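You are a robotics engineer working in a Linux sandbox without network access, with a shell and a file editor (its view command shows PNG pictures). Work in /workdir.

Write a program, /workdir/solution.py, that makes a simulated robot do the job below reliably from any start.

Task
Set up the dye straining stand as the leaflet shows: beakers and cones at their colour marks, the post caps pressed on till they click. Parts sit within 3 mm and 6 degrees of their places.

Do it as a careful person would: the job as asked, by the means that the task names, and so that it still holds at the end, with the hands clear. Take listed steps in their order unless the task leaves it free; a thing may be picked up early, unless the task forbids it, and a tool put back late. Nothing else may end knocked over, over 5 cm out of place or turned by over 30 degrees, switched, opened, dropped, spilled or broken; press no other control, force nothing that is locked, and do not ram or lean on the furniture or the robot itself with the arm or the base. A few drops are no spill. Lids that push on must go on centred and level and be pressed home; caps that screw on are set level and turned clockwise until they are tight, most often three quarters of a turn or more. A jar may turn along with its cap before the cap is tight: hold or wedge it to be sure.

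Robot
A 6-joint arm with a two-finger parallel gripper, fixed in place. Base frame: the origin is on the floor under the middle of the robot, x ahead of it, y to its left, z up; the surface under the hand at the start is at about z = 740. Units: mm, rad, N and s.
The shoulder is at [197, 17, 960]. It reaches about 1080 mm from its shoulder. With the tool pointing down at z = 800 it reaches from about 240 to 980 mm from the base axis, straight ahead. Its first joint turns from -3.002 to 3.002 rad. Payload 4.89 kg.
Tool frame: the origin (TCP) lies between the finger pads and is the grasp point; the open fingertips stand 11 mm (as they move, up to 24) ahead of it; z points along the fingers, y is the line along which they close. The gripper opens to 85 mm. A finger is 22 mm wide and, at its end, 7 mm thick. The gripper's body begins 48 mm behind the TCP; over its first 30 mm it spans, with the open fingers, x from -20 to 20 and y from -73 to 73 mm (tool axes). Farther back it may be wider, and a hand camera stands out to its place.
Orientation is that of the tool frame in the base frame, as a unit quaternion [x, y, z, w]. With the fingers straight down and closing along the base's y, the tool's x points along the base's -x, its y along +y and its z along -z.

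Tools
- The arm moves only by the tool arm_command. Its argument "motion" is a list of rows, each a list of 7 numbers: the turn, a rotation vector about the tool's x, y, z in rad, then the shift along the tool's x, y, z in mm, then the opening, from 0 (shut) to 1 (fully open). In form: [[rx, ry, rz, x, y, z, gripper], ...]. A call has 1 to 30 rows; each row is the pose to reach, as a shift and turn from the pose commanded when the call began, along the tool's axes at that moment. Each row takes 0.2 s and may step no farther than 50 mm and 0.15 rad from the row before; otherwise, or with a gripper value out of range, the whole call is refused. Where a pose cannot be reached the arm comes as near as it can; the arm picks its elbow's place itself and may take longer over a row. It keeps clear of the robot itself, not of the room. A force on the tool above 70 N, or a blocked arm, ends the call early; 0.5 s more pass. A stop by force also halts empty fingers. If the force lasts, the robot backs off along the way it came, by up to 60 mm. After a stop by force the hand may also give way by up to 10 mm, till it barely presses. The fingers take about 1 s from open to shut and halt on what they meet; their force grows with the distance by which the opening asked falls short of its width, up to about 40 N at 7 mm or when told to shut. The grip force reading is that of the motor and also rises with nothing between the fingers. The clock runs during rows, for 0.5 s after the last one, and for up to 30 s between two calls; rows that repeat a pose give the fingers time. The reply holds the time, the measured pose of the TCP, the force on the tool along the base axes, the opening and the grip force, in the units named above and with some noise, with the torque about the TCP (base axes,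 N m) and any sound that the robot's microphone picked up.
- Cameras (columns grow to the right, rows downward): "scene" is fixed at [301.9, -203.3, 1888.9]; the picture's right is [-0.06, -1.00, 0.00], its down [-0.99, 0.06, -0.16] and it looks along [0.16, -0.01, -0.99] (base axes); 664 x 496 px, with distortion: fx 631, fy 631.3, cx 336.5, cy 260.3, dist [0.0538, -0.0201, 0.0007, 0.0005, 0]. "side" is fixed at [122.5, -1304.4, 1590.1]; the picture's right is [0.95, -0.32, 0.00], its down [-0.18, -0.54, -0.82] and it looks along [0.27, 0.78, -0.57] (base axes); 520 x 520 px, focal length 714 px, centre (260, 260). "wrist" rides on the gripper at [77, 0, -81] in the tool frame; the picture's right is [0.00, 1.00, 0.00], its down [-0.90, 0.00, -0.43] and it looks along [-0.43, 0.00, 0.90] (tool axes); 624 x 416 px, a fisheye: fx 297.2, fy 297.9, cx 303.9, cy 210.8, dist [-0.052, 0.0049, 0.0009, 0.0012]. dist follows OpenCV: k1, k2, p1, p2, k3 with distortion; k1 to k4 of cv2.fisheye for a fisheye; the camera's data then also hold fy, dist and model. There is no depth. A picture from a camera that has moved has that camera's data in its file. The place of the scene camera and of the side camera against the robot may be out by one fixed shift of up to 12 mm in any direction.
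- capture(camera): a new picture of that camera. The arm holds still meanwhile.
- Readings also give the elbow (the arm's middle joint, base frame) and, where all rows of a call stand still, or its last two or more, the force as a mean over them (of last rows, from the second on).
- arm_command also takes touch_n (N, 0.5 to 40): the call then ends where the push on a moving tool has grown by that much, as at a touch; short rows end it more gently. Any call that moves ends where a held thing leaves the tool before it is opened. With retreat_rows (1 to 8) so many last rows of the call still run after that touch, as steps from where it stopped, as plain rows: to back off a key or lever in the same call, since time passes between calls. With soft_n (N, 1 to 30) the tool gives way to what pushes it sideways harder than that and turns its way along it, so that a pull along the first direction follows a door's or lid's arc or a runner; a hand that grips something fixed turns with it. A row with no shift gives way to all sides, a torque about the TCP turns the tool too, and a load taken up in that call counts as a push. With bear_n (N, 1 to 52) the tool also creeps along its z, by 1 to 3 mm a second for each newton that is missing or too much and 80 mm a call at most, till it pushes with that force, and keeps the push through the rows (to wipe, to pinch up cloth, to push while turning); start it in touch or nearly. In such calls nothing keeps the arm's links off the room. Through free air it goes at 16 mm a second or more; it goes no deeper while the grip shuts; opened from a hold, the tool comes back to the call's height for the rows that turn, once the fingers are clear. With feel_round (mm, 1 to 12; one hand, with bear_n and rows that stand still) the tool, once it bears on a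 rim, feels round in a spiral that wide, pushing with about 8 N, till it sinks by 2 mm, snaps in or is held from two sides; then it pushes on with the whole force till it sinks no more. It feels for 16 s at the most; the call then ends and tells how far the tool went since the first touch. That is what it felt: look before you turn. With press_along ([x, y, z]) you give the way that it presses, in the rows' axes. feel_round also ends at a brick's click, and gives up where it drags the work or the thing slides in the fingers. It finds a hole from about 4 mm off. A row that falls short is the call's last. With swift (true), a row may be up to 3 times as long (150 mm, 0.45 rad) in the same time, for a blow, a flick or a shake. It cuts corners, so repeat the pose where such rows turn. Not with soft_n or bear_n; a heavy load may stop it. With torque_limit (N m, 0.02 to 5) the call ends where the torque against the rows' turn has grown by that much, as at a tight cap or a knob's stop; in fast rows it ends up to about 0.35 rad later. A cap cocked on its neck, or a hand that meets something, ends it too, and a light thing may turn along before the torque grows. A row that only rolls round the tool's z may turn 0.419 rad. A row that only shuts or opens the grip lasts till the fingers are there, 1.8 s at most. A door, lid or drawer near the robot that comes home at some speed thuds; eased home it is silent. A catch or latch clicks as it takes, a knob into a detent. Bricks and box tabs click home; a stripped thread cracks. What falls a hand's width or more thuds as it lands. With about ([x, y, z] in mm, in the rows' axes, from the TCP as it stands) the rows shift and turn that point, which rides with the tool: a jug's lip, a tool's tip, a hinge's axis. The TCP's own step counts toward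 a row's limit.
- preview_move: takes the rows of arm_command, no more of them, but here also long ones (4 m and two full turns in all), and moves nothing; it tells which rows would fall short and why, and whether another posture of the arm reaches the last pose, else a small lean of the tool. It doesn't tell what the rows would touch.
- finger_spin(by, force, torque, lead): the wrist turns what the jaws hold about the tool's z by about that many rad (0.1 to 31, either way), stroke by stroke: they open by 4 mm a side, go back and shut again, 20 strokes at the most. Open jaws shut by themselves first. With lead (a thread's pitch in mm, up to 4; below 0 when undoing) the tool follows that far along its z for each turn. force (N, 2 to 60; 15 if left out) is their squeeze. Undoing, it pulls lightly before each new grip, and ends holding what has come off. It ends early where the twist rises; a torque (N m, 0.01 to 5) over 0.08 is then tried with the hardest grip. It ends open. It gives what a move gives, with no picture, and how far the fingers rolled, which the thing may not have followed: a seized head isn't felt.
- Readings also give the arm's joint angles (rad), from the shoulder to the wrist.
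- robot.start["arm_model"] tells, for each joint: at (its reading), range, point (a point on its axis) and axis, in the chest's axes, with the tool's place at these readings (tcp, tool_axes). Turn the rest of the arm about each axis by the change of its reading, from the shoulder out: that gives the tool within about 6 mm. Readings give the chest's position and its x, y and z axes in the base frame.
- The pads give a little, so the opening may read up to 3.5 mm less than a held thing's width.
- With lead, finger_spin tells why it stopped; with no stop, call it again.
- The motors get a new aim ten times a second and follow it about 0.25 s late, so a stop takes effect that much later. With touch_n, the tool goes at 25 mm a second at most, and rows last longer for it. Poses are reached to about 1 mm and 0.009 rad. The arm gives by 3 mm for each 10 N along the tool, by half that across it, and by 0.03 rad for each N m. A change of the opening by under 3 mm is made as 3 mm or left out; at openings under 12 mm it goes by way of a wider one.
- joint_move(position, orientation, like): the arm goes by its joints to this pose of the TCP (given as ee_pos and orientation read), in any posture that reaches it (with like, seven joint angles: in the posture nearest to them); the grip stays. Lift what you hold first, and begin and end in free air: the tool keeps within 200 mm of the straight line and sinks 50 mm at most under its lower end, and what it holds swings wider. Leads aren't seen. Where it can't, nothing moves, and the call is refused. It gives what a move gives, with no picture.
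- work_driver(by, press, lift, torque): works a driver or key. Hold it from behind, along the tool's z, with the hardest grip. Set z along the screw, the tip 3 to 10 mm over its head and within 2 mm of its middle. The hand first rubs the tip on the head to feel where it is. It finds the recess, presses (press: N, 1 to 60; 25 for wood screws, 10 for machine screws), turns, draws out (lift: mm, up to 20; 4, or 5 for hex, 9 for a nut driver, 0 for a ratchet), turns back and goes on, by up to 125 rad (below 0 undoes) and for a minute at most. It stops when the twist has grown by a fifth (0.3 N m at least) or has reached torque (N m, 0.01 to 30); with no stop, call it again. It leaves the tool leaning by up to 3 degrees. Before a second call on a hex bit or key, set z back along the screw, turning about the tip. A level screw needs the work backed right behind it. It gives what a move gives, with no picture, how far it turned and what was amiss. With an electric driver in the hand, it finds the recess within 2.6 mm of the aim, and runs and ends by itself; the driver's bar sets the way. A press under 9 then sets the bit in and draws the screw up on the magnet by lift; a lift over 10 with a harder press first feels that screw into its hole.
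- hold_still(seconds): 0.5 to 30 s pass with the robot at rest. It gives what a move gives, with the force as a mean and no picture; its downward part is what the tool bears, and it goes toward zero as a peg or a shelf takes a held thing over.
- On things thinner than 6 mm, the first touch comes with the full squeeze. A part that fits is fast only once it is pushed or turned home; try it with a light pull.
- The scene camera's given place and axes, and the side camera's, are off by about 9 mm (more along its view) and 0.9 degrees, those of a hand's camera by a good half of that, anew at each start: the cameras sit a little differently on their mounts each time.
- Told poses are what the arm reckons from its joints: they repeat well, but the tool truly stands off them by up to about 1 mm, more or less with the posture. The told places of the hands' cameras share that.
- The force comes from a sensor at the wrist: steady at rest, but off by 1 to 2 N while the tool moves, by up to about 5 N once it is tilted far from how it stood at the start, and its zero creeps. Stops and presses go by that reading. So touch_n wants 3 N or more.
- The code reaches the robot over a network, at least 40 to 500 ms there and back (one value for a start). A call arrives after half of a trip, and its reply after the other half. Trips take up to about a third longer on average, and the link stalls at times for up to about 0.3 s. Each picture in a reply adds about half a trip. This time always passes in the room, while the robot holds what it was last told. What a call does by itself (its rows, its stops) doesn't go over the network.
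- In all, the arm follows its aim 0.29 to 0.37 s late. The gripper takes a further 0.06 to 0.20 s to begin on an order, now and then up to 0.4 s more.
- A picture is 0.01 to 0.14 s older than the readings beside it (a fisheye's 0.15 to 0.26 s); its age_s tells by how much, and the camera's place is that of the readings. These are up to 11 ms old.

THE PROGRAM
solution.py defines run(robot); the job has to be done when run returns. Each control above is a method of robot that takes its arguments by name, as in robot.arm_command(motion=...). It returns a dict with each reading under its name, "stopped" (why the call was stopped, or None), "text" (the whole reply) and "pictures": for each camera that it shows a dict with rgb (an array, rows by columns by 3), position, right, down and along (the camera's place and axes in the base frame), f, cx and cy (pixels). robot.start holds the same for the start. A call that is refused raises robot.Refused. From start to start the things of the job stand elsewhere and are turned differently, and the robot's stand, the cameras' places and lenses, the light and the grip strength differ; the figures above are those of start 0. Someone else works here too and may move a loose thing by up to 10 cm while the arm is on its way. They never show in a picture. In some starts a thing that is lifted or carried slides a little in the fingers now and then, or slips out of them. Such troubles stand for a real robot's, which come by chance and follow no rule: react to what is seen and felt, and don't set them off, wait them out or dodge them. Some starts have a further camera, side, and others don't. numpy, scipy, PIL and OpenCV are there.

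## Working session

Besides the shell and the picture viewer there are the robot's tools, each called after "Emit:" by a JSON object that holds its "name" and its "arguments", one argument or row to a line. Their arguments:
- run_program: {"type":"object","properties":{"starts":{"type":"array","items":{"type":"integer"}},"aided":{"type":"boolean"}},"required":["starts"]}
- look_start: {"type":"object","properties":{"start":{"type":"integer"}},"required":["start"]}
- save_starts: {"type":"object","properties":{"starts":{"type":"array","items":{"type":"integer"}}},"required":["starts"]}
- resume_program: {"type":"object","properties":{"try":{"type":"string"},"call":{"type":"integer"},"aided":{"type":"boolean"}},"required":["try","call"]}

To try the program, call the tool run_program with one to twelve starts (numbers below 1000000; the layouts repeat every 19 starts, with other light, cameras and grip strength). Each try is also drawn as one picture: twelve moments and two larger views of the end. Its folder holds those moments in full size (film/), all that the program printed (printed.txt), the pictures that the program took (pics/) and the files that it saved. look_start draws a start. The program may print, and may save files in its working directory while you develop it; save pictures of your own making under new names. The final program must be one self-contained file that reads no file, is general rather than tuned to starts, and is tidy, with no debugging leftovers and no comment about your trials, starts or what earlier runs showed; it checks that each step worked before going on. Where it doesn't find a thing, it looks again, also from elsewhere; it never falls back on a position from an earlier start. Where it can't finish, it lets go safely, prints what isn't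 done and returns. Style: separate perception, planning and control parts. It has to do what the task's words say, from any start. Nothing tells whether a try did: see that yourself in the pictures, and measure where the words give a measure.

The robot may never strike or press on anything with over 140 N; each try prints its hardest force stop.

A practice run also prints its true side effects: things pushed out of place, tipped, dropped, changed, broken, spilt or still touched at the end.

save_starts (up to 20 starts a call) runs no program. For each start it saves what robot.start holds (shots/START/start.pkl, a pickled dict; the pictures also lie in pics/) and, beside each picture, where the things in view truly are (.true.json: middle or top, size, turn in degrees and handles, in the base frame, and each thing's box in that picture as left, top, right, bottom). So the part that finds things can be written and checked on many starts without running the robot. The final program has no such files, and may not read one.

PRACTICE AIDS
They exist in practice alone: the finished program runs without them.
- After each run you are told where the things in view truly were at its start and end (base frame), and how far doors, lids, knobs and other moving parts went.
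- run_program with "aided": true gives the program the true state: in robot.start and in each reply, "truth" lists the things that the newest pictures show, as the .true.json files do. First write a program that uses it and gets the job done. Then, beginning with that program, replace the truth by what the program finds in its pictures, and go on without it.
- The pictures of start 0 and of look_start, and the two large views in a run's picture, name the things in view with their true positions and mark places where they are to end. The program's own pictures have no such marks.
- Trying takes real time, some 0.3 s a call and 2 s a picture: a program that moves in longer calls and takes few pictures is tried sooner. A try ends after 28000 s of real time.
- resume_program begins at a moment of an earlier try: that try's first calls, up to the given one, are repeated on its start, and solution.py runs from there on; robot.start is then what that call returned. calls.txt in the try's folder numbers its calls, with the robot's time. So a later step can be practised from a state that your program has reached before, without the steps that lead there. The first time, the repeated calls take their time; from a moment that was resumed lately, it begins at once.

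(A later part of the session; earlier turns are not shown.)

```bash
cd /workdir && cat src/a_geometry.py src/b_shapes.py src/c_kit.py
```

```text
"""Assembles the dye straining stand with one arm and its hand camera.

The file has five parts: geometry, the kit's shapes, perception, planning and control.
Lengths are in mm, poses are 4 x 4 matrices in the robot's base frame.
"""
import time
from collections import Counter
from copy import copy
from dataclasses import dataclass
from itertools import permutations, product

import cv2
import numpy as np
from scipy.spatial.transform import Rotation

# ======================================================================================
# Geometry
# ======================================================================================

X, Y, Z = np.eye(3)


def unit(v):
    return v / np.maximum(np.linalg.norm(v, axis=-1, keepdims=True), 1e-9)


def dot(a, b):
    return np.einsum("...i,...i->...", a, b)


def pose(place=(0, 0, 0), axes=np.eye(3)):
    out = np.eye(4)
    out[:3, :3], out[:3, 3] = axes, place
    return out


def turn(axis, degrees):
    return pose(axes=Rotation.from_rotvec(np.radians(degrees) * unit(np.array(axis, float))).as_matrix())


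def shift(x=0.0, y=0.0, z=0.0):
    return pose((x, y, z))


def inverse(frame):
    return np.linalg.inv(frame)


def apply(frame, points):
    return np.asarray(points, float) @ frame[:3, :3].T + frame[:3, 3]


def rotation_vector(frame):
    return Rotation.from_matrix(frame[:3, :3]).as_rotvec()


def nudged(frame, step, about):
    """The frame shifted by step[:3] and turned by step[3:] about a point."""
    axes = cv2.Rodrigues(np.array(step[3:], float))[0]
    return pose(about + step[:3] - axes @ about, axes) @ frame


def angle(a, b):
    return np.degrees(np.arccos(np.clip(unit(a) @ unit(b), -1, 1)))


def heading(vector):
    return np.degrees(np.arctan2(vector[1], vector[0]))


def aligning(a, b):
    """The smallest turn that takes direction a to direction b."""
    axis = np.cross(a, b)
    if np.linalg.norm(axis) < 1e-9:
        axis = np.cross(a, X if abs(a[0]) < 0.9 else Y)
    return turn(axis, angle(a, b))


def between(a, b, share):
    """The pose that lies that share of the way from a to b."""
    part = Rotation.from_rotvec(share * rotation_vector(inverse(a) @ b)).as_matrix()
    return pose(a[:3, 3] + share * (b[:3, 3] - a[:3, 3]), a[:3, :3] @ part)


def apart(a, b):
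    """The distance (mm) and the angle (degrees) between two poses."""
    return np.linalg.norm(a[:3, 3] - b[:3, 3]), np.degrees(np.linalg.norm(rotation_vector(inverse(a) @ b)))


def box_distance(points, middle, half):
    gap = np.abs(points - middle) - half
    return np.linalg.norm(np.maximum(gap, 0), axis=-1) + np.minimum(gap.max(axis=-1), 0)


def circle(count):
    a = (np.arange(count) + 0.5) * 2 * np.pi / count
    return np.stack([np.cos(a), np.sin(a), np.zeros(count)], axis=1)


# ======================================================================================
# The kit's shapes
# ======================================================================================

# A cue weighs red, green and blue so that it is higher on a thing than beside it.
LIGHT = np.array([0.33, 0.34, 0.33])
WOOD = np.array([1.0, 0.0, -0.9])
CUES = {"yellow": np.array([0.4, 0.5, -0.9]), "pink": np.array([0.6, -0.8, 0.2]),
        "teal": np.array([-0.9, 0.45, 0.45])}
SPACING = 2.5
EDGE, PAINT, RIDGE = 0, 1, 2


class Shape:
    """A rigid thing: the edges that show in a picture, its solid and points on its skin.

    Each edge sample holds its place, its tangent, and for both faces that meet there
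    the outward normal and the way into that face.
    """

    def __init__(self, name, cue, height, symmetry=0, top=1, wall=None, contrast=0.2, translucent=False):
        """Symmetry counts the like turns about z (0: round). Top and wall say whether these
        faces are lighter (1) or darker (-1) than the ground; with no wall, only tops give edges."""
        self.name, self.cue, self.height, self.symmetry = name, cue, height, symmetry
        self.top, self.wall, self.contrast, self.translucent = top, wall, contrast, translucent
        self.middle = np.array([0, 0, height / 2])
        self.lying = 90         # its tilt when it lies on its side
        self.topples = False    # whether it can't stay so
        self.tumbled = None     # a shape with the edges that show when it is far from upright, if they are others
        self.ambiguous = False  # whether it looks much the same however it rests
        self.shadowed = False   # whether the hand's shadow may make its top darker than its walls
        self.hanging = 0.0      # how far above the ground it is kept when upright
        self.samples, self.limbs, self.solids, self.hollows, self.skin = [], [], [], [], []

    def add_edge(self, place, tangent, normals, ways, kind=EDGE, cue=None):
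        fields = (place, tangent, *normals, *ways, self.cue if cue is None else cue, (kind, 0, 0))
        self.samples.append(np.stack([np.broadcast_to(f, place.shape) for f in fields], axis=1))

    def add_line(self, a, b, normals, ways, least=2, **look):
        a, b = np.array(a, float), np.array(b, float)
        length = np.linalg.norm(b - a)
        along = np.linspace(1.5, length - 1.5, max(least, int(length / SPACING)))
        self.add_edge(a + along[:, None] * unit(b - a), unit(b - a), normals, ways, **look)

    def add_ring(self, centre, radius, normals, ways, **look):
        """Normals and ways are given as (outward, upward)."""
        out = circle(max(int(min(56, 6 * radius)), int(2 * np.pi * radius / SPACING)))
        normals, ways = ([r * out + z * Z for r, z in pairs] for pairs in (normals, ways))
        self.add_edge(centre + radius * out, np.cross(Z, out), normals, ways, **look)

    def add_box(self, middle, half, edges=True, mesh=5.0):
        middle, half = np.array(middle, float), np.array(half, float)
        self.solids.append(lambda p: box_distance(p, middle, half))
        grid = np.stack(np.meshgrid(*[np.linspace(-h, h, int(2 * h / mesh) + 2) for h in half]), -1).reshape(-1, 3)
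        self.skin.append(middle + grid[box_distance(grid, 0, half) > -1e-6])
        for k in range(3 if edges else 0):
            along, first, second = np.roll(np.eye(3), -k, axis=0)
            for a in (first, -first):
                for b in (second, -second):
                    corner = middle + (a + b) * half
                    self.add_line(corner - along * half, corner + along * half, (a, b), (-b, -a), least=24)

    def add_bore(self, x, y, radius, low, high, chamfer=0.0):
        """A round hole. Only one with a chamfer gives edges."""
        def distance(p):
            return np.maximum(np.hypot(p[..., 0] - x, p[..., 1] - y) - radius - 0.5 * chamfer, low - p[..., 2])
        self.hollows.append(distance)
        if chamfer:
            slope, rise = (-0.58, 0.81), (0.81, 0.58)
            self.add_ring((x, y, high), radius + chamfer, ((0, 1), slope), ((1, 0), -np.array(rise)))
            self.add_ring((x, y, high - chamfer), radius, (slope, (-1, 0)), (rise, (0, -1)))

    def add_mark(self, x, y, z, half, cue):
        middle, half = np.array([x, y, z], float), np.array([*half, 0.0])
        for out, along in ((X, Y), (-X, Y), (Y, X), (-Y, X)):
            self.add_line(middle + (out - along) * half, middle + (out + along) * half,
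                          (Z, Z), (-out, out), kind=PAINT, cue=cue)

    def add_turned(self, profile, rings=(), limbs=(), at=(0, 0), cue=None):
        """A solid of revolution. Its (radius, height) profile runs counter-clockwise."""
        profile, centre = np.array(profile, float), np.array([*at, 0.0])
        sides = np.roll(profile, -1, axis=0) - profile
        ways = unit(sides)
        normals = ways[:, ::-1] * (1, -1)
        for k in rings:
            self.add_ring(centre + profile[k, 1] * Z, profile[k, 0], (normals[k - 1], normals[k]),
                          (-ways[k - 1], ways[k]), cue=cue)
        for k in limbs:
            self.add_limb(profile[k], profile[k] + sides[k], centre, cue)
        for start, side in zip(profile, sides):
            for radius, z in np.linspace(start, start + side, int(np.linalg.norm(side) / 4) + 2)[:-1]:
                if radius > 0:
                    self.skin.append(centre + z * Z + radius * circle(max(8, int(1.5 * radius))))
        self.solids.append(turned_distance(profile, centre))

    def add_limb(self, start, end, centre=np.zeros(3), cue=None):
        """A round wall, whose outline depends on where it is seen from."""
        start, end = np.array(start, float), np.array(end, float)
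        length = np.linalg.norm(end - start)
        way = (end - start) / length
        for along in np.linspace(1, length - 1, max(2, int(length / 1.5))):
            self.limbs.append([*centre[:2], *(start + along * way), *way, *(self.cue if cue is None else cue)])

    def finish(self):
        self.samples = np.concatenate(self.samples or [np.zeros((0, 8, 3))])
        self.limbs = np.array(self.limbs).reshape(-1, 9)
        self.skin = np.concatenate(self.skin)
        self.skin = self.skin[self.distance(self.skin) < 0.5]
        self.radius = np.linalg.norm(self.skin - self.middle, axis=1).max()
        self.flat = self.radius > 3 * self.height
        return self

    @property
    def tilts(self):
        """The tilts at which it rests with nothing to lean on."""
        return (0, 180) if self.topples else (0, self.lying, 180)

    def distance(self, points):
        out = np.min([solid(points) for solid in self.solids], axis=0)
        for hollow in self.hollows:
            out = np.maximum(out, -hollow(points))
        return out


def turned_distance(profile, centre, cell=0.2, border=6.0):
    """The signed distance to a solid of revolution, tabulated over radius and height."""
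    low = np.array([0, profile[:, 1].min() - border])
    count = np.ceil((profile.max(axis=0) + border - low) / cell).astype(int)
    inside = np.zeros(count[::-1], np.uint8)
    cv2.fillPoly(inside, [np.round((profile - low) / cell).astype(np.int32)], 1)
    table = cell * (cv2.distanceTransform(1 - inside, cv2.DIST_L2, 5) - cv2.distanceTransform(inside, cv2.DIST_L2, 5))

    def distance(points):
        flat = np.stack([np.hypot(points[..., 0] - centre[0], points[..., 1] - centre[1]), points[..., 2]], -1)
        index = (flat - low) / cell
        held = np.clip(index, 0, count - 1)
        near = table[(held[..., 1] + 0.5).astype(int), (held[..., 0] + 0.5).astype(int)]
        return near + cell * np.linalg.norm(index - held, axis=-1)
    return distance


COLOURS = ("yellow", "pink", "teal")
MAT_HALF, MAT_HEIGHT = np.array([428.0, 147.5]), 9.0
BASE_HALF = np.array([150.0, 60.0])
DECK, SOCKET_FLOOR, ROW, MARK_ROW = 22.0, 6.0, 18.0, -36.0
PITCH, POST_REACH, RECESS_REACH = 74.0, 128.0, 118.0
SLAB, POST_SHOULDER, COLLAR, RACK_TOP = 12.0, 111.5, 52.0, 58.0


def make_mat():
    shape = Shape("mat", -WOOD, MAT_HEIGHT, symmetry=2)
    shape.add_box((0, 0, MAT_HEIGHT / 2), (*MAT_HALF, MAT_HEIGHT / 2), edges=False, mesh=40)
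    shape.add_mark(0, 0, MAT_HEIGHT, MAT_HALF, -WOOD)
    return shape.finish()


def make_rack():
    shape = Shape("rack", WOOD, RACK_TOP, symmetry=2)
    shape.add_box((0, 0, RACK_TOP - 4), (113, 31, 4), edges=False)
    for side in (-1, 1):
        shape.add_box((side * 108, 0, RACK_TOP / 2), (5, 31, RACK_TOP / 2), edges=False)
    for k in (-1, 0, 1):
        shape.add_bore(k * PITCH, 0, 25, 0, RACK_TOP)
    return shape.finish()


def make_base(mark_cues=(-LIGHT, -LIGHT, -LIGHT)):
    shape = Shape("base", LIGHT, DECK, symmetry=1)
    shape.add_box((0, 0, DECK / 2), (*BASE_HALF, DECK / 2))
    for k, cue in enumerate(mark_cues):
        shape.add_mark((k - 1) * PITCH, MARK_ROW, DECK + 0.25, (17.9, 10.9), cue)
    shape.add_bore(RECESS_REACH, MARK_ROW, 12.5, SOCKET_FLOOR, DECK)
    for side in (-1, 1):
        shape.add_turned([(0, DECK), (4, DECK), (4, 33), (0, 33)], at=(side * PITCH / 2, ROW))
        middle = np.array([side * POST_REACH, ROW, DECK])
        shape.hollows.append(lambda p, m=middle: box_distance(p, m, (11.5, 11.5, DECK - SOCKET_FLOOR)))
    return shape.finish()


def make_slab(name, cue, half_length, hole_radius, pin_reach, pin_radius):
    shape = Shape(name, cue, SLAB, symmetry=2)
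    shape.add_box((0, 0, SLAB / 2), (half_length, 29, SLAB / 2))
    for k in (-1, 0, 1):
        shape.add_bore(k * PITCH, 0, hole_radius, -SLAB, SLAB, chamfer=1)
    for side in (-1, 1):
        shape.add_bore(side * pin_reach, 0, pin_radius, -SLAB, SLAB, chamfer=1)
    return shape.finish()


def make_post():
    shape = Shape("post", WOOD, 134, symmetry=4, top=0, wall=-1)
    shape.shadowed = True
    shape.add_box((0, 0, POST_SHOULDER / 2), (11, 11, POST_SHOULDER / 2))
    shape.add_turned([(0, 110), (4.9, 110), (4.9, 131), (3.4, 134), (0, 134)], rings=(3,), cue=-WOOD)
    shape.add_limb((4.9, POST_SHOULDER), (4.9, 131), cue=LIGHT)
    return shape.finish()


def make_beaker(colour):
    """Upright, it shows little but its band and its rim. From the side or from below it looks milky."""
    shape = Shape(colour + " beaker", CUES[colour], 58, contrast=0.3, translucent=True)
    shape.tumbled = Shape(shape.name, CUES[colour], 58, top=0, wall=0, contrast=0.3)
    shape.add_turned([(0, 0), (24, 0), (24, 58), (22.5, 58), (22.5, 2), (0, 2)])
    shape.add_ring((0, 0, 58.7), 23.3, ((0, 1), (0, 1)), ((1, 0), (1, 0)), kind=RIDGE)
    shape.tumbled.add_turned([(0, 0), (23.8, 0), (23.8, 58), (0, 58)], rings=(1, 2), cue=LIGHT)
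    shape.tumbled.add_limb((23.8, 0), (23.8, 9), cue=LIGHT)
    shape.tumbled.samples = [ring[::3] for ring in shape.tumbled.samples]   # the band has to tell its colour
    for look in (shape, shape.tumbled):
        for height, way in ((31.4, 1), (50.7, -1)):
            look.add_ring((0, 0, height), 24.2, ((1, 0), (1, 0)), ((0, way), (0, -way)), kind=PAINT)
        look.add_limb((24.4, 31.4), (24.4, 50.7))
        look.finish()
    return shape


def make_cone(colour):
    shape = Shape(colour + " cone", CUES[colour], 69, top=0, wall=0, contrast=0.4)
    shape.lying, shape.hanging = 65, RACK_TOP - COLLAR
    shape.add_turned([(2, 0), (4, 0), (4, 16), (23.5, 42), (23.5, COLLAR), (28.1, COLLAR), (28.1, 69), (25, 69),
                      (25, 55), (20.4, 55), (20.4, 43), (2, 18)], rings=(5, 6, 7, 9), limbs=(5,))
    return shape.finish()


def make_sieve():
    shape = Shape("sieve", LIGHT, 21, contrast=0.3)
    shape.lying, shape.topples = 60, True
    shape.add_turned([(0, 0), (24.5, 0), (24.5, 10), (28.1, 10), (28.1, 21), (22.8, 21), (22.8, 2), (0, 2)],
                     rings=(1, 3, 4, 5))
    return shape.finish()


def make_cap():
    shape = Shape("cap", -LIGHT, 18, top=0, wall=0, contrast=0.4)
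    shape.ambiguous = True
    shape.add_turned([(5.1, 0), (11, 0), (11, 13.2), (8.2, 18), (0, 18), (0, 13), (5.1, 13)],
                     rings=(1, 2, 3), limbs=(1, 2))
    shape.add_ring((0, 0, 0), 5.1, ((0, -1), (0, -1)), ((1, 0), (-1, 0)), kind=PAINT, cue=LIGHT)
    return shape.finish()


def make_pestle():
    shape = Shape("pestle", 1.3 * WOOD, 92, top=-1, wall=-1, contrast=0.35)
    shape.add_turned([(0, 0), (9.7, 0), (11.8, 2.5), (11.8, 22), (6.8, 36.5), (8, 82), (8.8, 85), (8.8, 88.5),
                      (5.6, 92), (0, 92)], rings=(1, 2, 7, 8), limbs=(2, 3, 4))
    return shape.finish()


MAT, RACK, BASE, POST = make_mat(), make_rack(), make_base(), make_post()
PLATE = make_slab("well plate", LIGHT, 106.2, 24.7, PITCH / 2, 4.5)
BRIDGE = make_slab("bridge", 0.7 * WOOD, 145.2, 24.3, POST_REACH, 5.4)
BEAKERS = {colour: make_beaker(colour) for colour in COLOURS}
CONES = {colour: make_cone(colour) for colour in COLOURS}
SIEVE, CAP, PESTLE = make_sieve(), make_cap(), make_pestle()


@dataclass(eq=False)
class Step:
    """One part's place in the stand."""
    name: str
    shape: Shape
    seat: np.ndarray      # the part's pose on the base
    holders: tuple        # the things that take it
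    entry: float          # how far above its seat it first meets them


def leaflet(colours):
    """The leaflet's stages in their order, for the colours of the marks along the row."""
    row = [((k - 1) * PITCH, colour) for k, colour in enumerate(colours)]
    ends = [(-POST_REACH, "first"), (POST_REACH, "second")]
    shoulder = SOCKET_FLOOR + POST_SHOULDER
    cone = shoulder + SLAB - COLLAR
    return [
        [Step("well plate", PLATE, shift(0, ROW, DECK), ("base",), 11)],
        [Step(f"{end} post", POST, shift(x, ROW, SOCKET_FLOOR), ("base",), 16) for x, end in ends],
        [Step(f"{colour} beaker", BEAKERS[colour], shift(x, ROW, DECK), ("well plate",), 12) for x, colour in row],
        [Step("bridge", BRIDGE, shift(0, ROW, shoulder), ("first post", "second post"), 23)],
        [Step(f"{end} cap", CAP, shift(x, ROW, shoulder + SLAB), (f"{end} post",), 11) for x, end in ends],
        [Step(f"{colour} cone", CONES[colour], shift(x, ROW, cone), ("bridge",), 24) for x, colour in row],
        [Step(f"sieve for the {colour} cone", SIEVE, shift(x, ROW, cone + 59), (f"{colour} cone",), 10)
         for x, colour in row],
        [Step("pestle", PESTLE, shift(RECESS_REACH, MARK_ROW, SOCKET_FLOOR), ("base",), 16)]]


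# The hand as boxes (middle, half size) in the tool frame.

PAD_HALF_WIDTH = 11.0
BOX_OUTLINE = np.array([p for p in np.ndindex(3, 3, 3) if p.count(1) <= 1]) - 1.0


def span(x, y, z):
    ends = np.array([x, y, z], float)
    return ends.mean(axis=1), np.abs(ends[:, 1] - ends[:, 0]) / 2


PALM = span((-20, 20), (-45, 45), (-80, -55))
HAND_BODY = [PALM, span((-39, 39), (-39, 39), (-150, -76)), span((-46, 46), (-46, 46), (-240, -140)),
             span((62, 104), (-20, 20), (-116, -74)), span((35, 70), (-10, 10), (-135, -95)),
             span((-64, -35), (-22, 22), (-140, -92))]


def fingertip(opening):
    """How far the fingertips stand ahead of the TCP."""
    return np.sqrt(57 ** 2 - (opening / 2 - 6) ** 2) - 32.8


def finger_boxes(opening):
    inner, tip, boxes = opening / 2, fingertip(opening), []
    knuckle, elbow = 62 + 0.13 * opening, inner + 32
    for side in (-1, 1):
        for half_width, ys, zs in ((PAD_HALF_WIDTH, (inner, inner + 7.5), (tip - 38, tip)),
                                   (8, (inner + 7, inner + 13.5), (tip - 45, tip - 8)),
                                   (19.5, (inner, elbow), (tip - 55, tip - 38)),
                                   (19.5, (inner * 0.6, (elbow + knuckle) / 2), (tip - 72, tip - 50)),
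                                   (19.5, (inner * 0.3, knuckle), (-95, tip - 64))):
            boxes.append(span((-half_width, half_width), side * np.array(ys), zs))
    return boxes
```

```bash
cd /workdir && cat src/g_plan.py src/h_arm.py
```

```text
# ======================================================================================
# Planning
# ======================================================================================

FULL_OPENING = 85.0
STEEPEST = 58.0                 # degrees that the tool may lean
FLATTEST = 80.0                 # and that it may lean to tip over a part that stands on its head
LEAN_BACK = 0.17                # rad that the upper arm may lean back, into room that no camera shows
DEAREST, NO_WAY = 90.0, np.inf  # the highest cost of a plan worth trying, and that of one that can't be


@dataclass
class Hold:
    """How a shape is taken."""
    width: float            # between the pads
    height: float           # of the grip on the shape
    depth: float            # how far the tips reach past that
    steepest: float = 33    # the most that the tool may lean as it seats the part
    soft: bool = False      # whether it gives in the grip
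    spare: tuple = ()       # other heights of the same width, for a part that lies cramped


HOLDS = {PLATE: Hold(58, 6, 3.5), BRIDGE: Hold(58, 6, 3.5), POST: Hold(22, 86, 10, spare=(99, 60, 30)),
         SIEVE: Hold(56.2, 16.5, 4.5, spare=(12,)), CAP: Hold(22, 8.5, 5.5, steepest=15), PESTLE: Hold(17.6, 78, 9),
         **{shape: Hold(48, 44, 10, spare=(29, 14)) for shape in BEAKERS.values()},
         **{shape: Hold(56.2, 61, 5.5, soft=True, spare=(56,)) for shape in CONES.values()}}


@dataclass
class Plan:
    """A part's way from where it is to a goal, in one grip."""
    grip: np.ndarray      # the tool's pose on the part
    start: np.ndarray     # the part's pose now
    goal: np.ndarray      # its pose when it is let go
    opening: float        # of the fingers as they come and go
    cost: float


class Kinematics:
    """The arm's joints, as the robot describes them."""

    def __init__(self, start):
        model = {key: np.array(value, float) for key, value in start["arm_model"].items()}
        chest = pose(start["chest position"], np.array(start["chest axes"]).T)
        self.live = np.ptp(model["range"], axis=1) > 0
        self.home, self.limits = model["at"][self.live], model["range"][self.live]
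        self.points, self.axes = apply(chest, model["point"][self.live]), unit(model["axis"][self.live]) @ chest[:3, :3].T
        self.tool = chest @ pose(model["tcp"], Rotation.from_matrix(model["tool_axes"].T).as_matrix())

    def chain(self, joints):
        """The joints' places and axes, and the tool's pose."""
        frame, points, axes = np.eye(4), [], []
        for point, axis, change in zip(self.points, self.axes, joints - self.home):
            points.append(apply(frame, point))
            axes.append(frame[:3, :3] @ axis)
            frame = frame @ nudged(np.eye(4), np.append(0 * Z, change * axis), point)
        return np.array(points), np.array(axes), frame @ self.tool

    def reach(self, target):
        """The joint angles for a pose in the arm's usual posture, or None."""
        joints = self.home.copy()
        joints[0] += np.radians(heading(target[:3, 3] - self.points[0]) - heading(self.tool[:3, 3] - self.points[0]))
        joints[5] += joints[0] - self.home[0] + np.radians(heading(self.tool[:3, 1]) - heading(target[:3, 1]))
        for _ in range(16):
            points, axes, tool = self.chain(joints)
            error = np.append((target - tool)[:3, 3] / 300, rotation_vector(target @ inverse(tool)))
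            if np.linalg.norm(error) < 2e-3:
                joints[5] = (joints[5] + np.pi) % (2 * np.pi) - np.pi
                return joints if (self.spare(joints)[:5] > 0).all() else None
            rates = np.vstack([np.cross(axes, tool[:3, 3] - points).T / 300, axes.T])
            change = rates.T @ np.linalg.solve(rates @ rates.T + 1e-3 * np.eye(6), error)
            joints += change / max(1, np.abs(change).max() / 0.5)
            joints[2] = max(joints[2], self.limits[2, 0])
        return None

    def spare(self, joints):
        return np.minimum(joints - self.limits[:, 0], self.limits[:, 1] - joints)

    def solve(self, target):
        """The joint angles for a pose, if they keep well within their limits."""
        joints = self.reach(target)
        easy = joints is not None and (self.spare(joints) > (0.1, 0.1, 0.06, 0.1, 0.1, 0.17)).all() and joints[2] > 0.25
        return joints if easy else None

    def eased(self, tool):
        """The pose with the wrist swung, and then moved, till the arm neither leans back nor is stretched out."""
        offset = (tool[:3, 3] - self.points[0]) * (1, 1, 0)
        way = unit(offset) * (1 if np.linalg.norm(offset) < 650 else -1)
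        for k in range(36):
            step = np.append(12 * max(k - 12, 0) * way, np.radians(2.5 * min(k, 12)) * np.cross(Z, way))
            at = nudged(tool, step, tool[:3, 3])
            joints = self.reach(at)
            if joints is not None and joints[1] > -LEAN_BACK and joints[2] > 0.25:
                return at
        return tool

    def upper_arm_end(self, joints):
        """Where the upper arm, which stands to the left of the forearm, meets the elbow's axis."""
        points, axes, _ = self.chain(joints)
        return points[2] - axes[2] * (axes[2] @ (points[2] - points[1]))

    def links(self, joints):
        """Points along the forearm and the wrist."""
        points = self.chain(joints)[0][2:]
        return np.linspace(points[:-1], points[1:], 6).reshape(-1, 3)


class Hand:
    """The room that the hand takes at some openings."""

    def __init__(self, *openings):
        boxes = HAND_BODY + [box for opening in openings for box in finger_boxes(opening)]
        self.middles, self.halves = (np.array(part, np.float32) for part in zip(*boxes))
        self.outline = (self.middles[:, None] + self.halves[:, None] * BOX_OUTLINE).reshape(-1, 3)

    def gap(self, tool, points):
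        """The least distance to the points, if it is under 25 mm."""
        points = apply(inverse(tool), points).astype(np.float32)
        least = 25.0
        for middle, half in zip(self.middles, self.halves):
            close = points[np.abs(points[:, 2] - middle[2]) < half[2] + least]
            if len(close):
                least = min(least, box_distance(close, middle, half).min())
        return least


WHOLE_HAND = Hand(20, FULL_OPENING)


def pointing_down(x, y, z, yaw=0.0, pitch=0.0):
    return shift(x, y, z) @ turn(Z, yaw) @ turn(Y, 180 + pitch)


def lean(tool):
    """How far the fingers point off straight down, for one pose or many."""
    return np.degrees(np.arccos(np.clip(-tool[..., 2, 2], -1, 1)))


def backed_off(tool, body):
    """The pose back along the tool's axis where the fingers are well above the body."""
    tip = apply(tool, fingertip(20) * Z)[2]
    return tool @ shift(z=-max(body.top + 28 - tip, 55) / max(-tool[2, 2], 0.75))


def spun_poses(body):
    """The poses in which the body looks the same; for a round one, 24 with some y axes level."""
    at, count = body.pose, body.shape.symmetry or 24
    if not body.shape.symmetry:
        slope = at[2, :2] if 3 < angle(body.axis, Z) < 177 else at[0, :2]
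        at = at @ turn(Z, heading(slope))
    return [at @ turn(Z, 360 * k / count) for k in range(count)]


class Planner:
    """Chooses grips and ways that the arm can reach and that keep the hand off everything else."""

    def __init__(self, kinematics, scene, allowed):
        """Allowed asks the robot whether a pose keeps the arm clear of its own body."""
        self.kinematics, self.scene, self.allowed = kinematics, scene, allowed
        self.arm_costs = {}     # by rounded tool pose, for the part at hand

    @property
    def left_limit(self):
        """How far to the left the upper arm may swing: little past its shoulder, or past the mat's end."""
        return max(160.0, (self.scene.mat or self.scene.base).skin[:, 1].max() + 90)

    def off_ground(self, tools, hand):
        """At which of the poses the hand keeps above the mat and the table."""
        points = hand.outline @ tools[:, :3, :3].transpose(0, 2, 1) + tools[:, None, :3, 3]
        return (points[..., 2] - self.scene.ground(points, margin=4)).min(axis=1) > 1.2

    def leaflet_cost(self, points, radius=0.0):
        """The leaflet leans back behind the mat, and the arm had better stay in front of it."""
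        if self.scene.mat is None:
            return 0.0
        along, behind = self.scene.behind_mat(points)
        height = points[:, 2] - self.scene.table
        depth = (behind + radius - 0.4 * height) * (along < LEAFLET_HALF) * (height < 260 + radius)
        return 0.03 * np.max(depth, initial=0) ** 2

    def cost(self, tool, body, hand, others, bound=NO_WAY):
        """What speaks against the hand coming to this pose on the body and leaving it again."""
        cost = 0.25 * lean(tool) + self.leaflet_cost(apply(tool, hand.outline))
        key = (*np.round(tool[:3, 3] / 6), *np.round(20 * tool[:3, 1:3]).ravel())
        if cost + self.arm_costs.get(key, 0) >= bound:
            return NO_WAY
        near = [other for other in others if other.near(tool[:3, 3], 190)]
        points = np.concatenate([other.skin for other in near] + [np.zeros((1, 3))])
        back = backed_off(tool, body)
        gap = hand.gap(shift(z=9) @ tool, points)
        cost += 0.25 * max(0.0, 11 - gap) ** 2
        if cost >= bound or gap < 1.5 or hand.gap(tool, points) < 1.0 or hand.gap(tool, body.skin) < -1.5:
            return NO_WAY
        if lean(tool) > 5 and min(hand.gap(between(tool, back, share), points) for share in (0.3, 0.6, 1)) < 3:
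            return NO_WAY
        if key not in self.arm_costs:
            self.arm_costs[key] = self.arm_cost(tool, back, others)
        return cost + self.arm_costs[key]

    def arm_cost(self, tool, back, others):
        """What speaks against the arm's postures at a pose, backed off from it and lifted from it."""
        postures = []
        for at in (tool, back, shift(z=65) @ tool):
            postures.append(self.kinematics.solve(at))
            if postures[-1] is None:
                return NO_WAY
        links = self.kinematics.links(postures[0])
        room = min([links[:, 2].min() - self.scene.level] + [other.distance(links).min() for other in others])
        _, shoulders, elbows, _, _, rolls = np.array(postures).T
        if room < 72 or np.ptp(rolls) > 1:
            return NO_WAY
        cost = 0.3 * abs(rolls[0]) + 12 * max(0.0, 0.6 - elbows.min()) + self.leaflet_cost(links, 60)
        cost += 300 * max(0.0, -LEAN_BACK - shoulders.min())
        cost += 2 * max(0.0, max(self.kinematics.upper_arm_end(joints)[1] for joints in postures) - self.left_limit)
        return cost if cost > DEAREST or elbows.max() < 2.4 or self.allowed(back, tool @ shift(z=6)) else NO_WAY

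    @staticmethod
    def grips(body):
        """The tool's poses on a part, each with the fingers' opening and a price for departing from the plain grip."""
        shape, hold, out = body.shape, HOLDS[body.shape], []
        tilts = np.arange(-30, 31, 6) if shape.flat else np.arange(-174, 181, 6)
        eases = np.arange(0, hold.depth + 0.6, 1.5)[:5]
        heights = (hold.height, *(hold.spare if angle(body.axis, Z) > 30 else ()))
        for tilt, ease, along, height in product(tilts, eases, (0, 37, -37) if shape.flat else (0,), heights):
            for side in (0, 2, -2, 4, -4, 6, -6) if abs(np.sin(np.radians(tilt))) > 0.4 else (0,):
                tip = hold.depth - ease - fingertip(hold.width)
                grip = shift(along, 0, height) @ turn(Y, 180 + tilt) @ shift(side, 0, tip)
                price = 1.5 * ease + 0.3 * abs(side) + 0.12 * abs(along) + 0.15 * abs(height - hold.height)
                out += [(price + 2 * (7 - gap), grip, hold.width + 2 * gap) for gap in (7, 3.5)]
        return out

    def transfer(self, body, others, goals, steepest=(STEEPEST, STEEPEST), shunned=()):
        """The best plan that takes a part to one of the goal poses, or None.

        Steepest limits the tool's lean at both ends. Shunned tool poses have failed before.
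        """
        ends = np.array(spun_poses(body)), np.array(goals).reshape(-1, 4, 4)

        def usable(poses, grip, hand, limit):
            tools = poses @ grip
            keep = (lean(tools) <= limit) & (np.abs(tools[:, 2, 1]) < 0.36)
            return poses[keep][self.off_ground(tools[keep], hand)]

        def best_of(poses, grip, hand, bound):
            best = (bound, None)
            for at in poses:
                tool = at @ grip
                doubt = 8.0 * sum(np.less(apart(tool, failed), (25, 25)).all() for failed in shunned)
                cost = doubt + self.cost(tool, body.at(at), hand, others, best[0] - doubt)
                best = (cost, at) if cost < best[0] else best
            return best

        options = [(price, *(lean(poses @ grip).min(initial=180) for poses in ends), grip, opening)
                   for price, grip, opening in self.grips(body)]
        hands = {opening: Hand(opening, HOLDS[body.shape].width) for opening in {option[4] for option in options}}
        best, plan = DEAREST, None
        for price, first, second, grip, opening in sorted(options, key=lambda o: o[0] + 0.25 * (o[1] + o[2])):
            if price + 0.25 * (first + second) >= best - 1.5:
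                break
            if first > steepest[0] or second > steepest[1]:
                continue
            hand = hands[opening]
            firsts, seconds = (usable(poses, grip, hand, limit) for poses, limit in zip(ends, steepest))
            if len(firsts) and len(seconds):
                taking, start = best_of(firsts, grip, hand, best - price - 0.25 * second)
                if start is not None:
                    leaving, goal = best_of(seconds, grip, hand, best - price - taking)
                    if goal is not None:
                        best, plan = price + taking + leaving, Plan(grip, start, goal, opening, price + taking + leaving)
        return plan

    def free_spots(self, others):
        """Places on the mat with room around them, the best first."""
        frame = (self.scene.mat or self.scene.base).pose
        grid = np.array([(x, y, 0) for x in range(-380, 381, 20) for y in range(-100, 101, 20)], float)
        spots = apply(frame, grid) * (1, 1, 0) + self.scene.level * Z
        room = np.min([other.distance(spots + rise * Z) for other in others for rise in (10, 50)], axis=0)
        reach = np.linalg.norm(spots[:, :2] - self.kinematics.points[0, :2], axis=1)
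        merit = np.minimum(room, 120) - 0.3 * np.abs(reach - 480) - 0.2 * np.abs(grid[:, 1])
        chosen = []
        for k in np.argsort(-merit):
            if room[k] > 45 and all(np.linalg.norm(spots[k] - spot) > 70 for spot in chosen):
                chosen.append(spots[k])
        return chosen[:5]

    def placings(self, shape, tilt, spot, others):
        """The poses in which a part could rest at a spot, on the mat and clear of the others."""
        poses = resting(shape, tilt, 12, (0, 180)) if tilt else resting(shape, 0, 24)
        bodies = [Body(shape, pose(spot) @ at) for at in poses]
        return [body.pose for body in bodies
                if self.scene.gap(body, others) > 12 and self.scene.ground(body.skin).min() == self.scene.level]

    def seating(self, name, seat, shunned):
        """A plan that takes a part straight to its seat."""
        body, self.arm_costs = self.scene.bodies[name], {}
        limits = (STEEPEST, HOLDS[body.shape].steepest)
        return self.transfer(body, self.scene.others(name), spun_poses(body.at(seat)), limits, shunned)

    def regrip(self, name, seat, shunned):
        """A plan that sets a part down where it can be taken better.

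        That is upright, or else on its side and turned so that it can be raised from there.
        """
        body, others = self.scene.bodies[name], self.scene.others(name)
        shape, spots = body.shape, self.free_spots(others)

        def uprights(spot):
            return [] if shape.hanging else self.placings(shape, 0, spot, others)

        def best_lying(spot):
            ends = [(at, STEEPEST) for at in uprights(spot)[:1]] + [(seat, HOLDS[shape].steepest)] * bool(shape.hanging)
            lying = self.placings(shape, shape.lying, spot, others)
            plans = [self.transfer(body.at(at), others, lying, (limit, STEEPEST)) for at, limit in ends]
            return [at for plan in plans if plan and plan.cost < 60 for at in spun_poses(body.at(plan.goal))]

        def any_lying(spot):
            return self.placings(shape, shape.lying, spot, others)

        ways = [(uprights, STEEPEST), (best_lying, STEEPEST), (any_lying, STEEPEST), (any_lying, FLATTEST)]
        for (goals, limit), spot in product(ways[:1] if shape.flat else ways, spots):
            if plan := self.transfer(body, others, goals(spot), (STEEPEST, limit), shunned):
                return plan
        return None

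    def stroke(self, name):
        """The tool's poses at both ends of a stroke with which the shut fingertips draw a low part into the open."""
        scene, body, others = self.scene, self.scene.bodies[name], self.scene.others(name)
        if angle(body.axis, Z) < 30 and body.shape.height > 25:
            return None
        crest = body.skin[body.skin[:, 2] > body.top - 2]
        touch = crest[np.linalg.norm(crest - body.middle, axis=1).argmin()] + fingertip(0) * Z
        towards = unit((self.free_spots(others) + [scene.base.middle])[0] - body.middle)

        def merit(way):
            gaps = [min(scene.gap(body.at(pose(share * way) @ body.pose), others), 20) for share in (0.3, 1)]
            return sum(gaps) + 0.15 * way @ towards

        way, hand = max(28 * circle(24), key=merit), Hand(0)
        strokes = [[pointing_down(*at, yaw) for at in (touch, touch + way)] for yaw in range(-180, 180, 15)]
        costs = [sum(self.cost(shift(z=2) @ tool, body, hand, others) for tool in ends) for ends in strokes]
        return strokes[np.argmin(costs)] if min(costs) < 2 * DEAREST else None

    @property
    def front(self):
        """The level direction across the stand that points to the robot's side of it."""
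        across = unit(self.scene.base.pose[:3, 1] * (1, 1, 0))
        return across * np.sign(across @ (self.kinematics.points[0] - self.scene.base.middle))

    def round_the_stand(self, start, target):
        """The corners of a way that passes in front of the stand, if the straight way runs far over it."""
        frame = self.scene.base.pose
        ends = apply(inverse(frame), [start[:3, 3], target[:3, 3]]) * (1, 1, 0)
        over = (np.abs(np.linspace(*ends, 50)[:, :2]) < BASE_HALF).all(axis=1)
        if over.mean() * np.linalg.norm(ends[1] - ends[0]) < 100:
            return []
        front = np.sign(self.front @ frame[:3, 1])
        end, lane = BASE_HALF + 45

        def to_lane(along, across, _):
            if front * across > lane - 15:
                return []
            if abs(along) < end and front * across > -BASE_HALF[1]:
                return [(along, front * lane, 0)]
            beside = np.sign(along) * end
            return [(beside, across, 0)] * int(abs(along) < end) + [(beside, front * lane, 0)]

        return [apply(frame, corner)[:2] for corner in to_lane(*ends[0]) + to_lane(*ends[1])[::-1]]

    def safe_height(self, tool, held):
        """The tool's height at which the hand and what it holds pass over everything near.

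        A part is carried low, where a fall does least harm. Loose things get a wide berth, as they may be moved.
        """
        scene, low = self.scene, held and lean(tool) < 25
        outline = np.concatenate([WHOLE_HAND.outline] + ([held.skin[::7]] if held else [])) @ tool[:3, :3].T
        floors, loose = np.full(len(outline), scene.level + (25 if low else 60)), scene.loose()
        for name, body in scene.bodies.items():
            if body.near(np.append(tool[:2, 3], body.middle[2]), 190 + (held.shape.radius if held else 0)):
                below = [(outline + tool[:3, 3]) * (1, 1, 0) + z * Z for z in (body.middle[2], body.top - 3)]
                over = body.distance(below).min(axis=0) < (135 if name in loose else 45) if low else slice(None)
                floors[over] = np.maximum(floors[over], body.top)
        return (floors - outline[:, 2]).max() + (32 if held else 22)

    def route(self, start, joints, target, held=None, corners=()):
        """Poses that lead up, across at a safe height and down to the target."""
        goal = self.kinematics.solve(target)
        turning = apart(start, target)[1] if goal is None else np.degrees(np.abs(goal - joints).max())
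        track = np.array([start[:2, 3], *corners, target[:2, 3]])
        gone = np.append(0, np.cumsum(np.linalg.norm(np.diff(track, axis=0), axis=1) + 1e-6))
        count = int(max(gone[-1] / 40, turning / 15)) + 1
        way = []
        for share in np.linspace(0, 1, count + 1):
            at = between(start, target, share)
            if goal is not None and 0 < share < 1:
                at[:3, :3] = self.kinematics.chain(joints + share * (goal - joints))[2][:3, :3]
            at[:2, 3] = [np.interp(share * gone[-1], gone, values) for values in track.T]
            at[2, 3] = self.safe_height(at, held)
            at[2, 3] = self.safe_height(self.kinematics.eased(at), held)
            way.append(at)
        heights = np.maximum([at[2, 3] for at in way], min(start[2, 3], target[2, 3]))
        for k, at in enumerate(way):
            at[2, 3] = max(heights - 50 * np.maximum(np.abs(np.arange(count + 1) - k) - 0.75, 0))
        way[0][2, 3], way[-1][2, 3] = max(way[0][2, 3], start[2, 3]), max(way[-1][2, 3], target[2, 3])
        return [self.kinematics.eased(at) for at in way] + [target]


# ======================================================================================
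# Control: the arm
# ======================================================================================

GIVE = 0.36     # mm for each newton along the tool


class Arm:
    """Moves the tool to poses in the base frame and keeps the last readings."""

    def __init__(self, robot):
        self.robot, self.reading = robot, robot.start
        self.mount = NOMINAL_MOUNT
        self.bias = np.zeros(3)
        self.aim = self.measured
        self.grip = min(self.opening, FULL_OPENING)
        self.heard = ""

    @property
    def measured(self):
        axes = Rotation.from_quat(self.reading["orientation"]).as_matrix()
        return pose(np.array(self.reading["ee_pos"]) + self.bias, axes)

    @property
    def opening(self):
        return self.reading["opening"]

    @property
    def force(self):
        return np.array(self.reading["force"])

    @property
    def joints(self):
        return np.array(self.reading["joint angles"])

    def rows_to(self, targets, step):
        rows, last = [], self.aim
        for target in targets:
            distance, turning = apart(last, target)
            count = int(max(distance / step, turning / 7.5)) + 1
            rows += [between(last, target, (k + 1) / count) for k in range(count)]
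            last = target
        return rows

    def motion(self, poses):
        changes = [inverse(self.aim) @ at for at in poses]
        return [[*map(float, rotation_vector(c)), *map(float, c[:3, 3]), self.grip / FULL_OPENING] for c in changes]

    def could_follow(self, poses):
        return "fall short" not in self.robot.preview_move(motion=self.motion(poses[-30:]))["text"]

    def send(self, poses, **options):
        self.reading = self.robot.arm_command(motion=self.motion(poses), **options)
        self.heard += self.reading["text"]
        distance, turning = apart(self.measured, poses[-1])
        arrived = not self.reading["stopped"] and distance < 5 and turning < 2
        self.aim = poses[-1] if arrived else self.measured
        return arrived

    def move(self, *targets, step=42.0, **options):
        """Goes through the poses in straight lines. Tells whether it got to the last one."""
        rows = self.rows_to(targets, step)
        return all(self.send(rows[k:k + 30], **options) for k in range(0, len(rows), 30))

    def set_grip(self, opening):
        self.grip = float(np.clip(opening, 0, FULL_OPENING))
        self.send([self.aim])

    def bear(self, force, poses, **options):
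        """Pushes straight down with that force through the poses, then eases off where it got to."""
        self.send(poses, bear_n=force, press_along=[float(v) for v in -self.aim[2, :3]], **options)
        reached = self.measured
        self.aim = shift(z=-GIVE * max(self.force[2], 0)) @ reached
        self.move(reached, step=3)

    def look(self):
        """A picture from the hand at rest. The camera's told place is the finest reading of the tool's pose."""
        time.sleep(0.35)
        view = View(self.robot.capture(camera="wrist")["pictures"]["wrist"], self.mount, self.opening)
        self.bias = view.tool[:3, 3] - self.reading["ee_pos"]
        self.aim = view.tool
        return view
```

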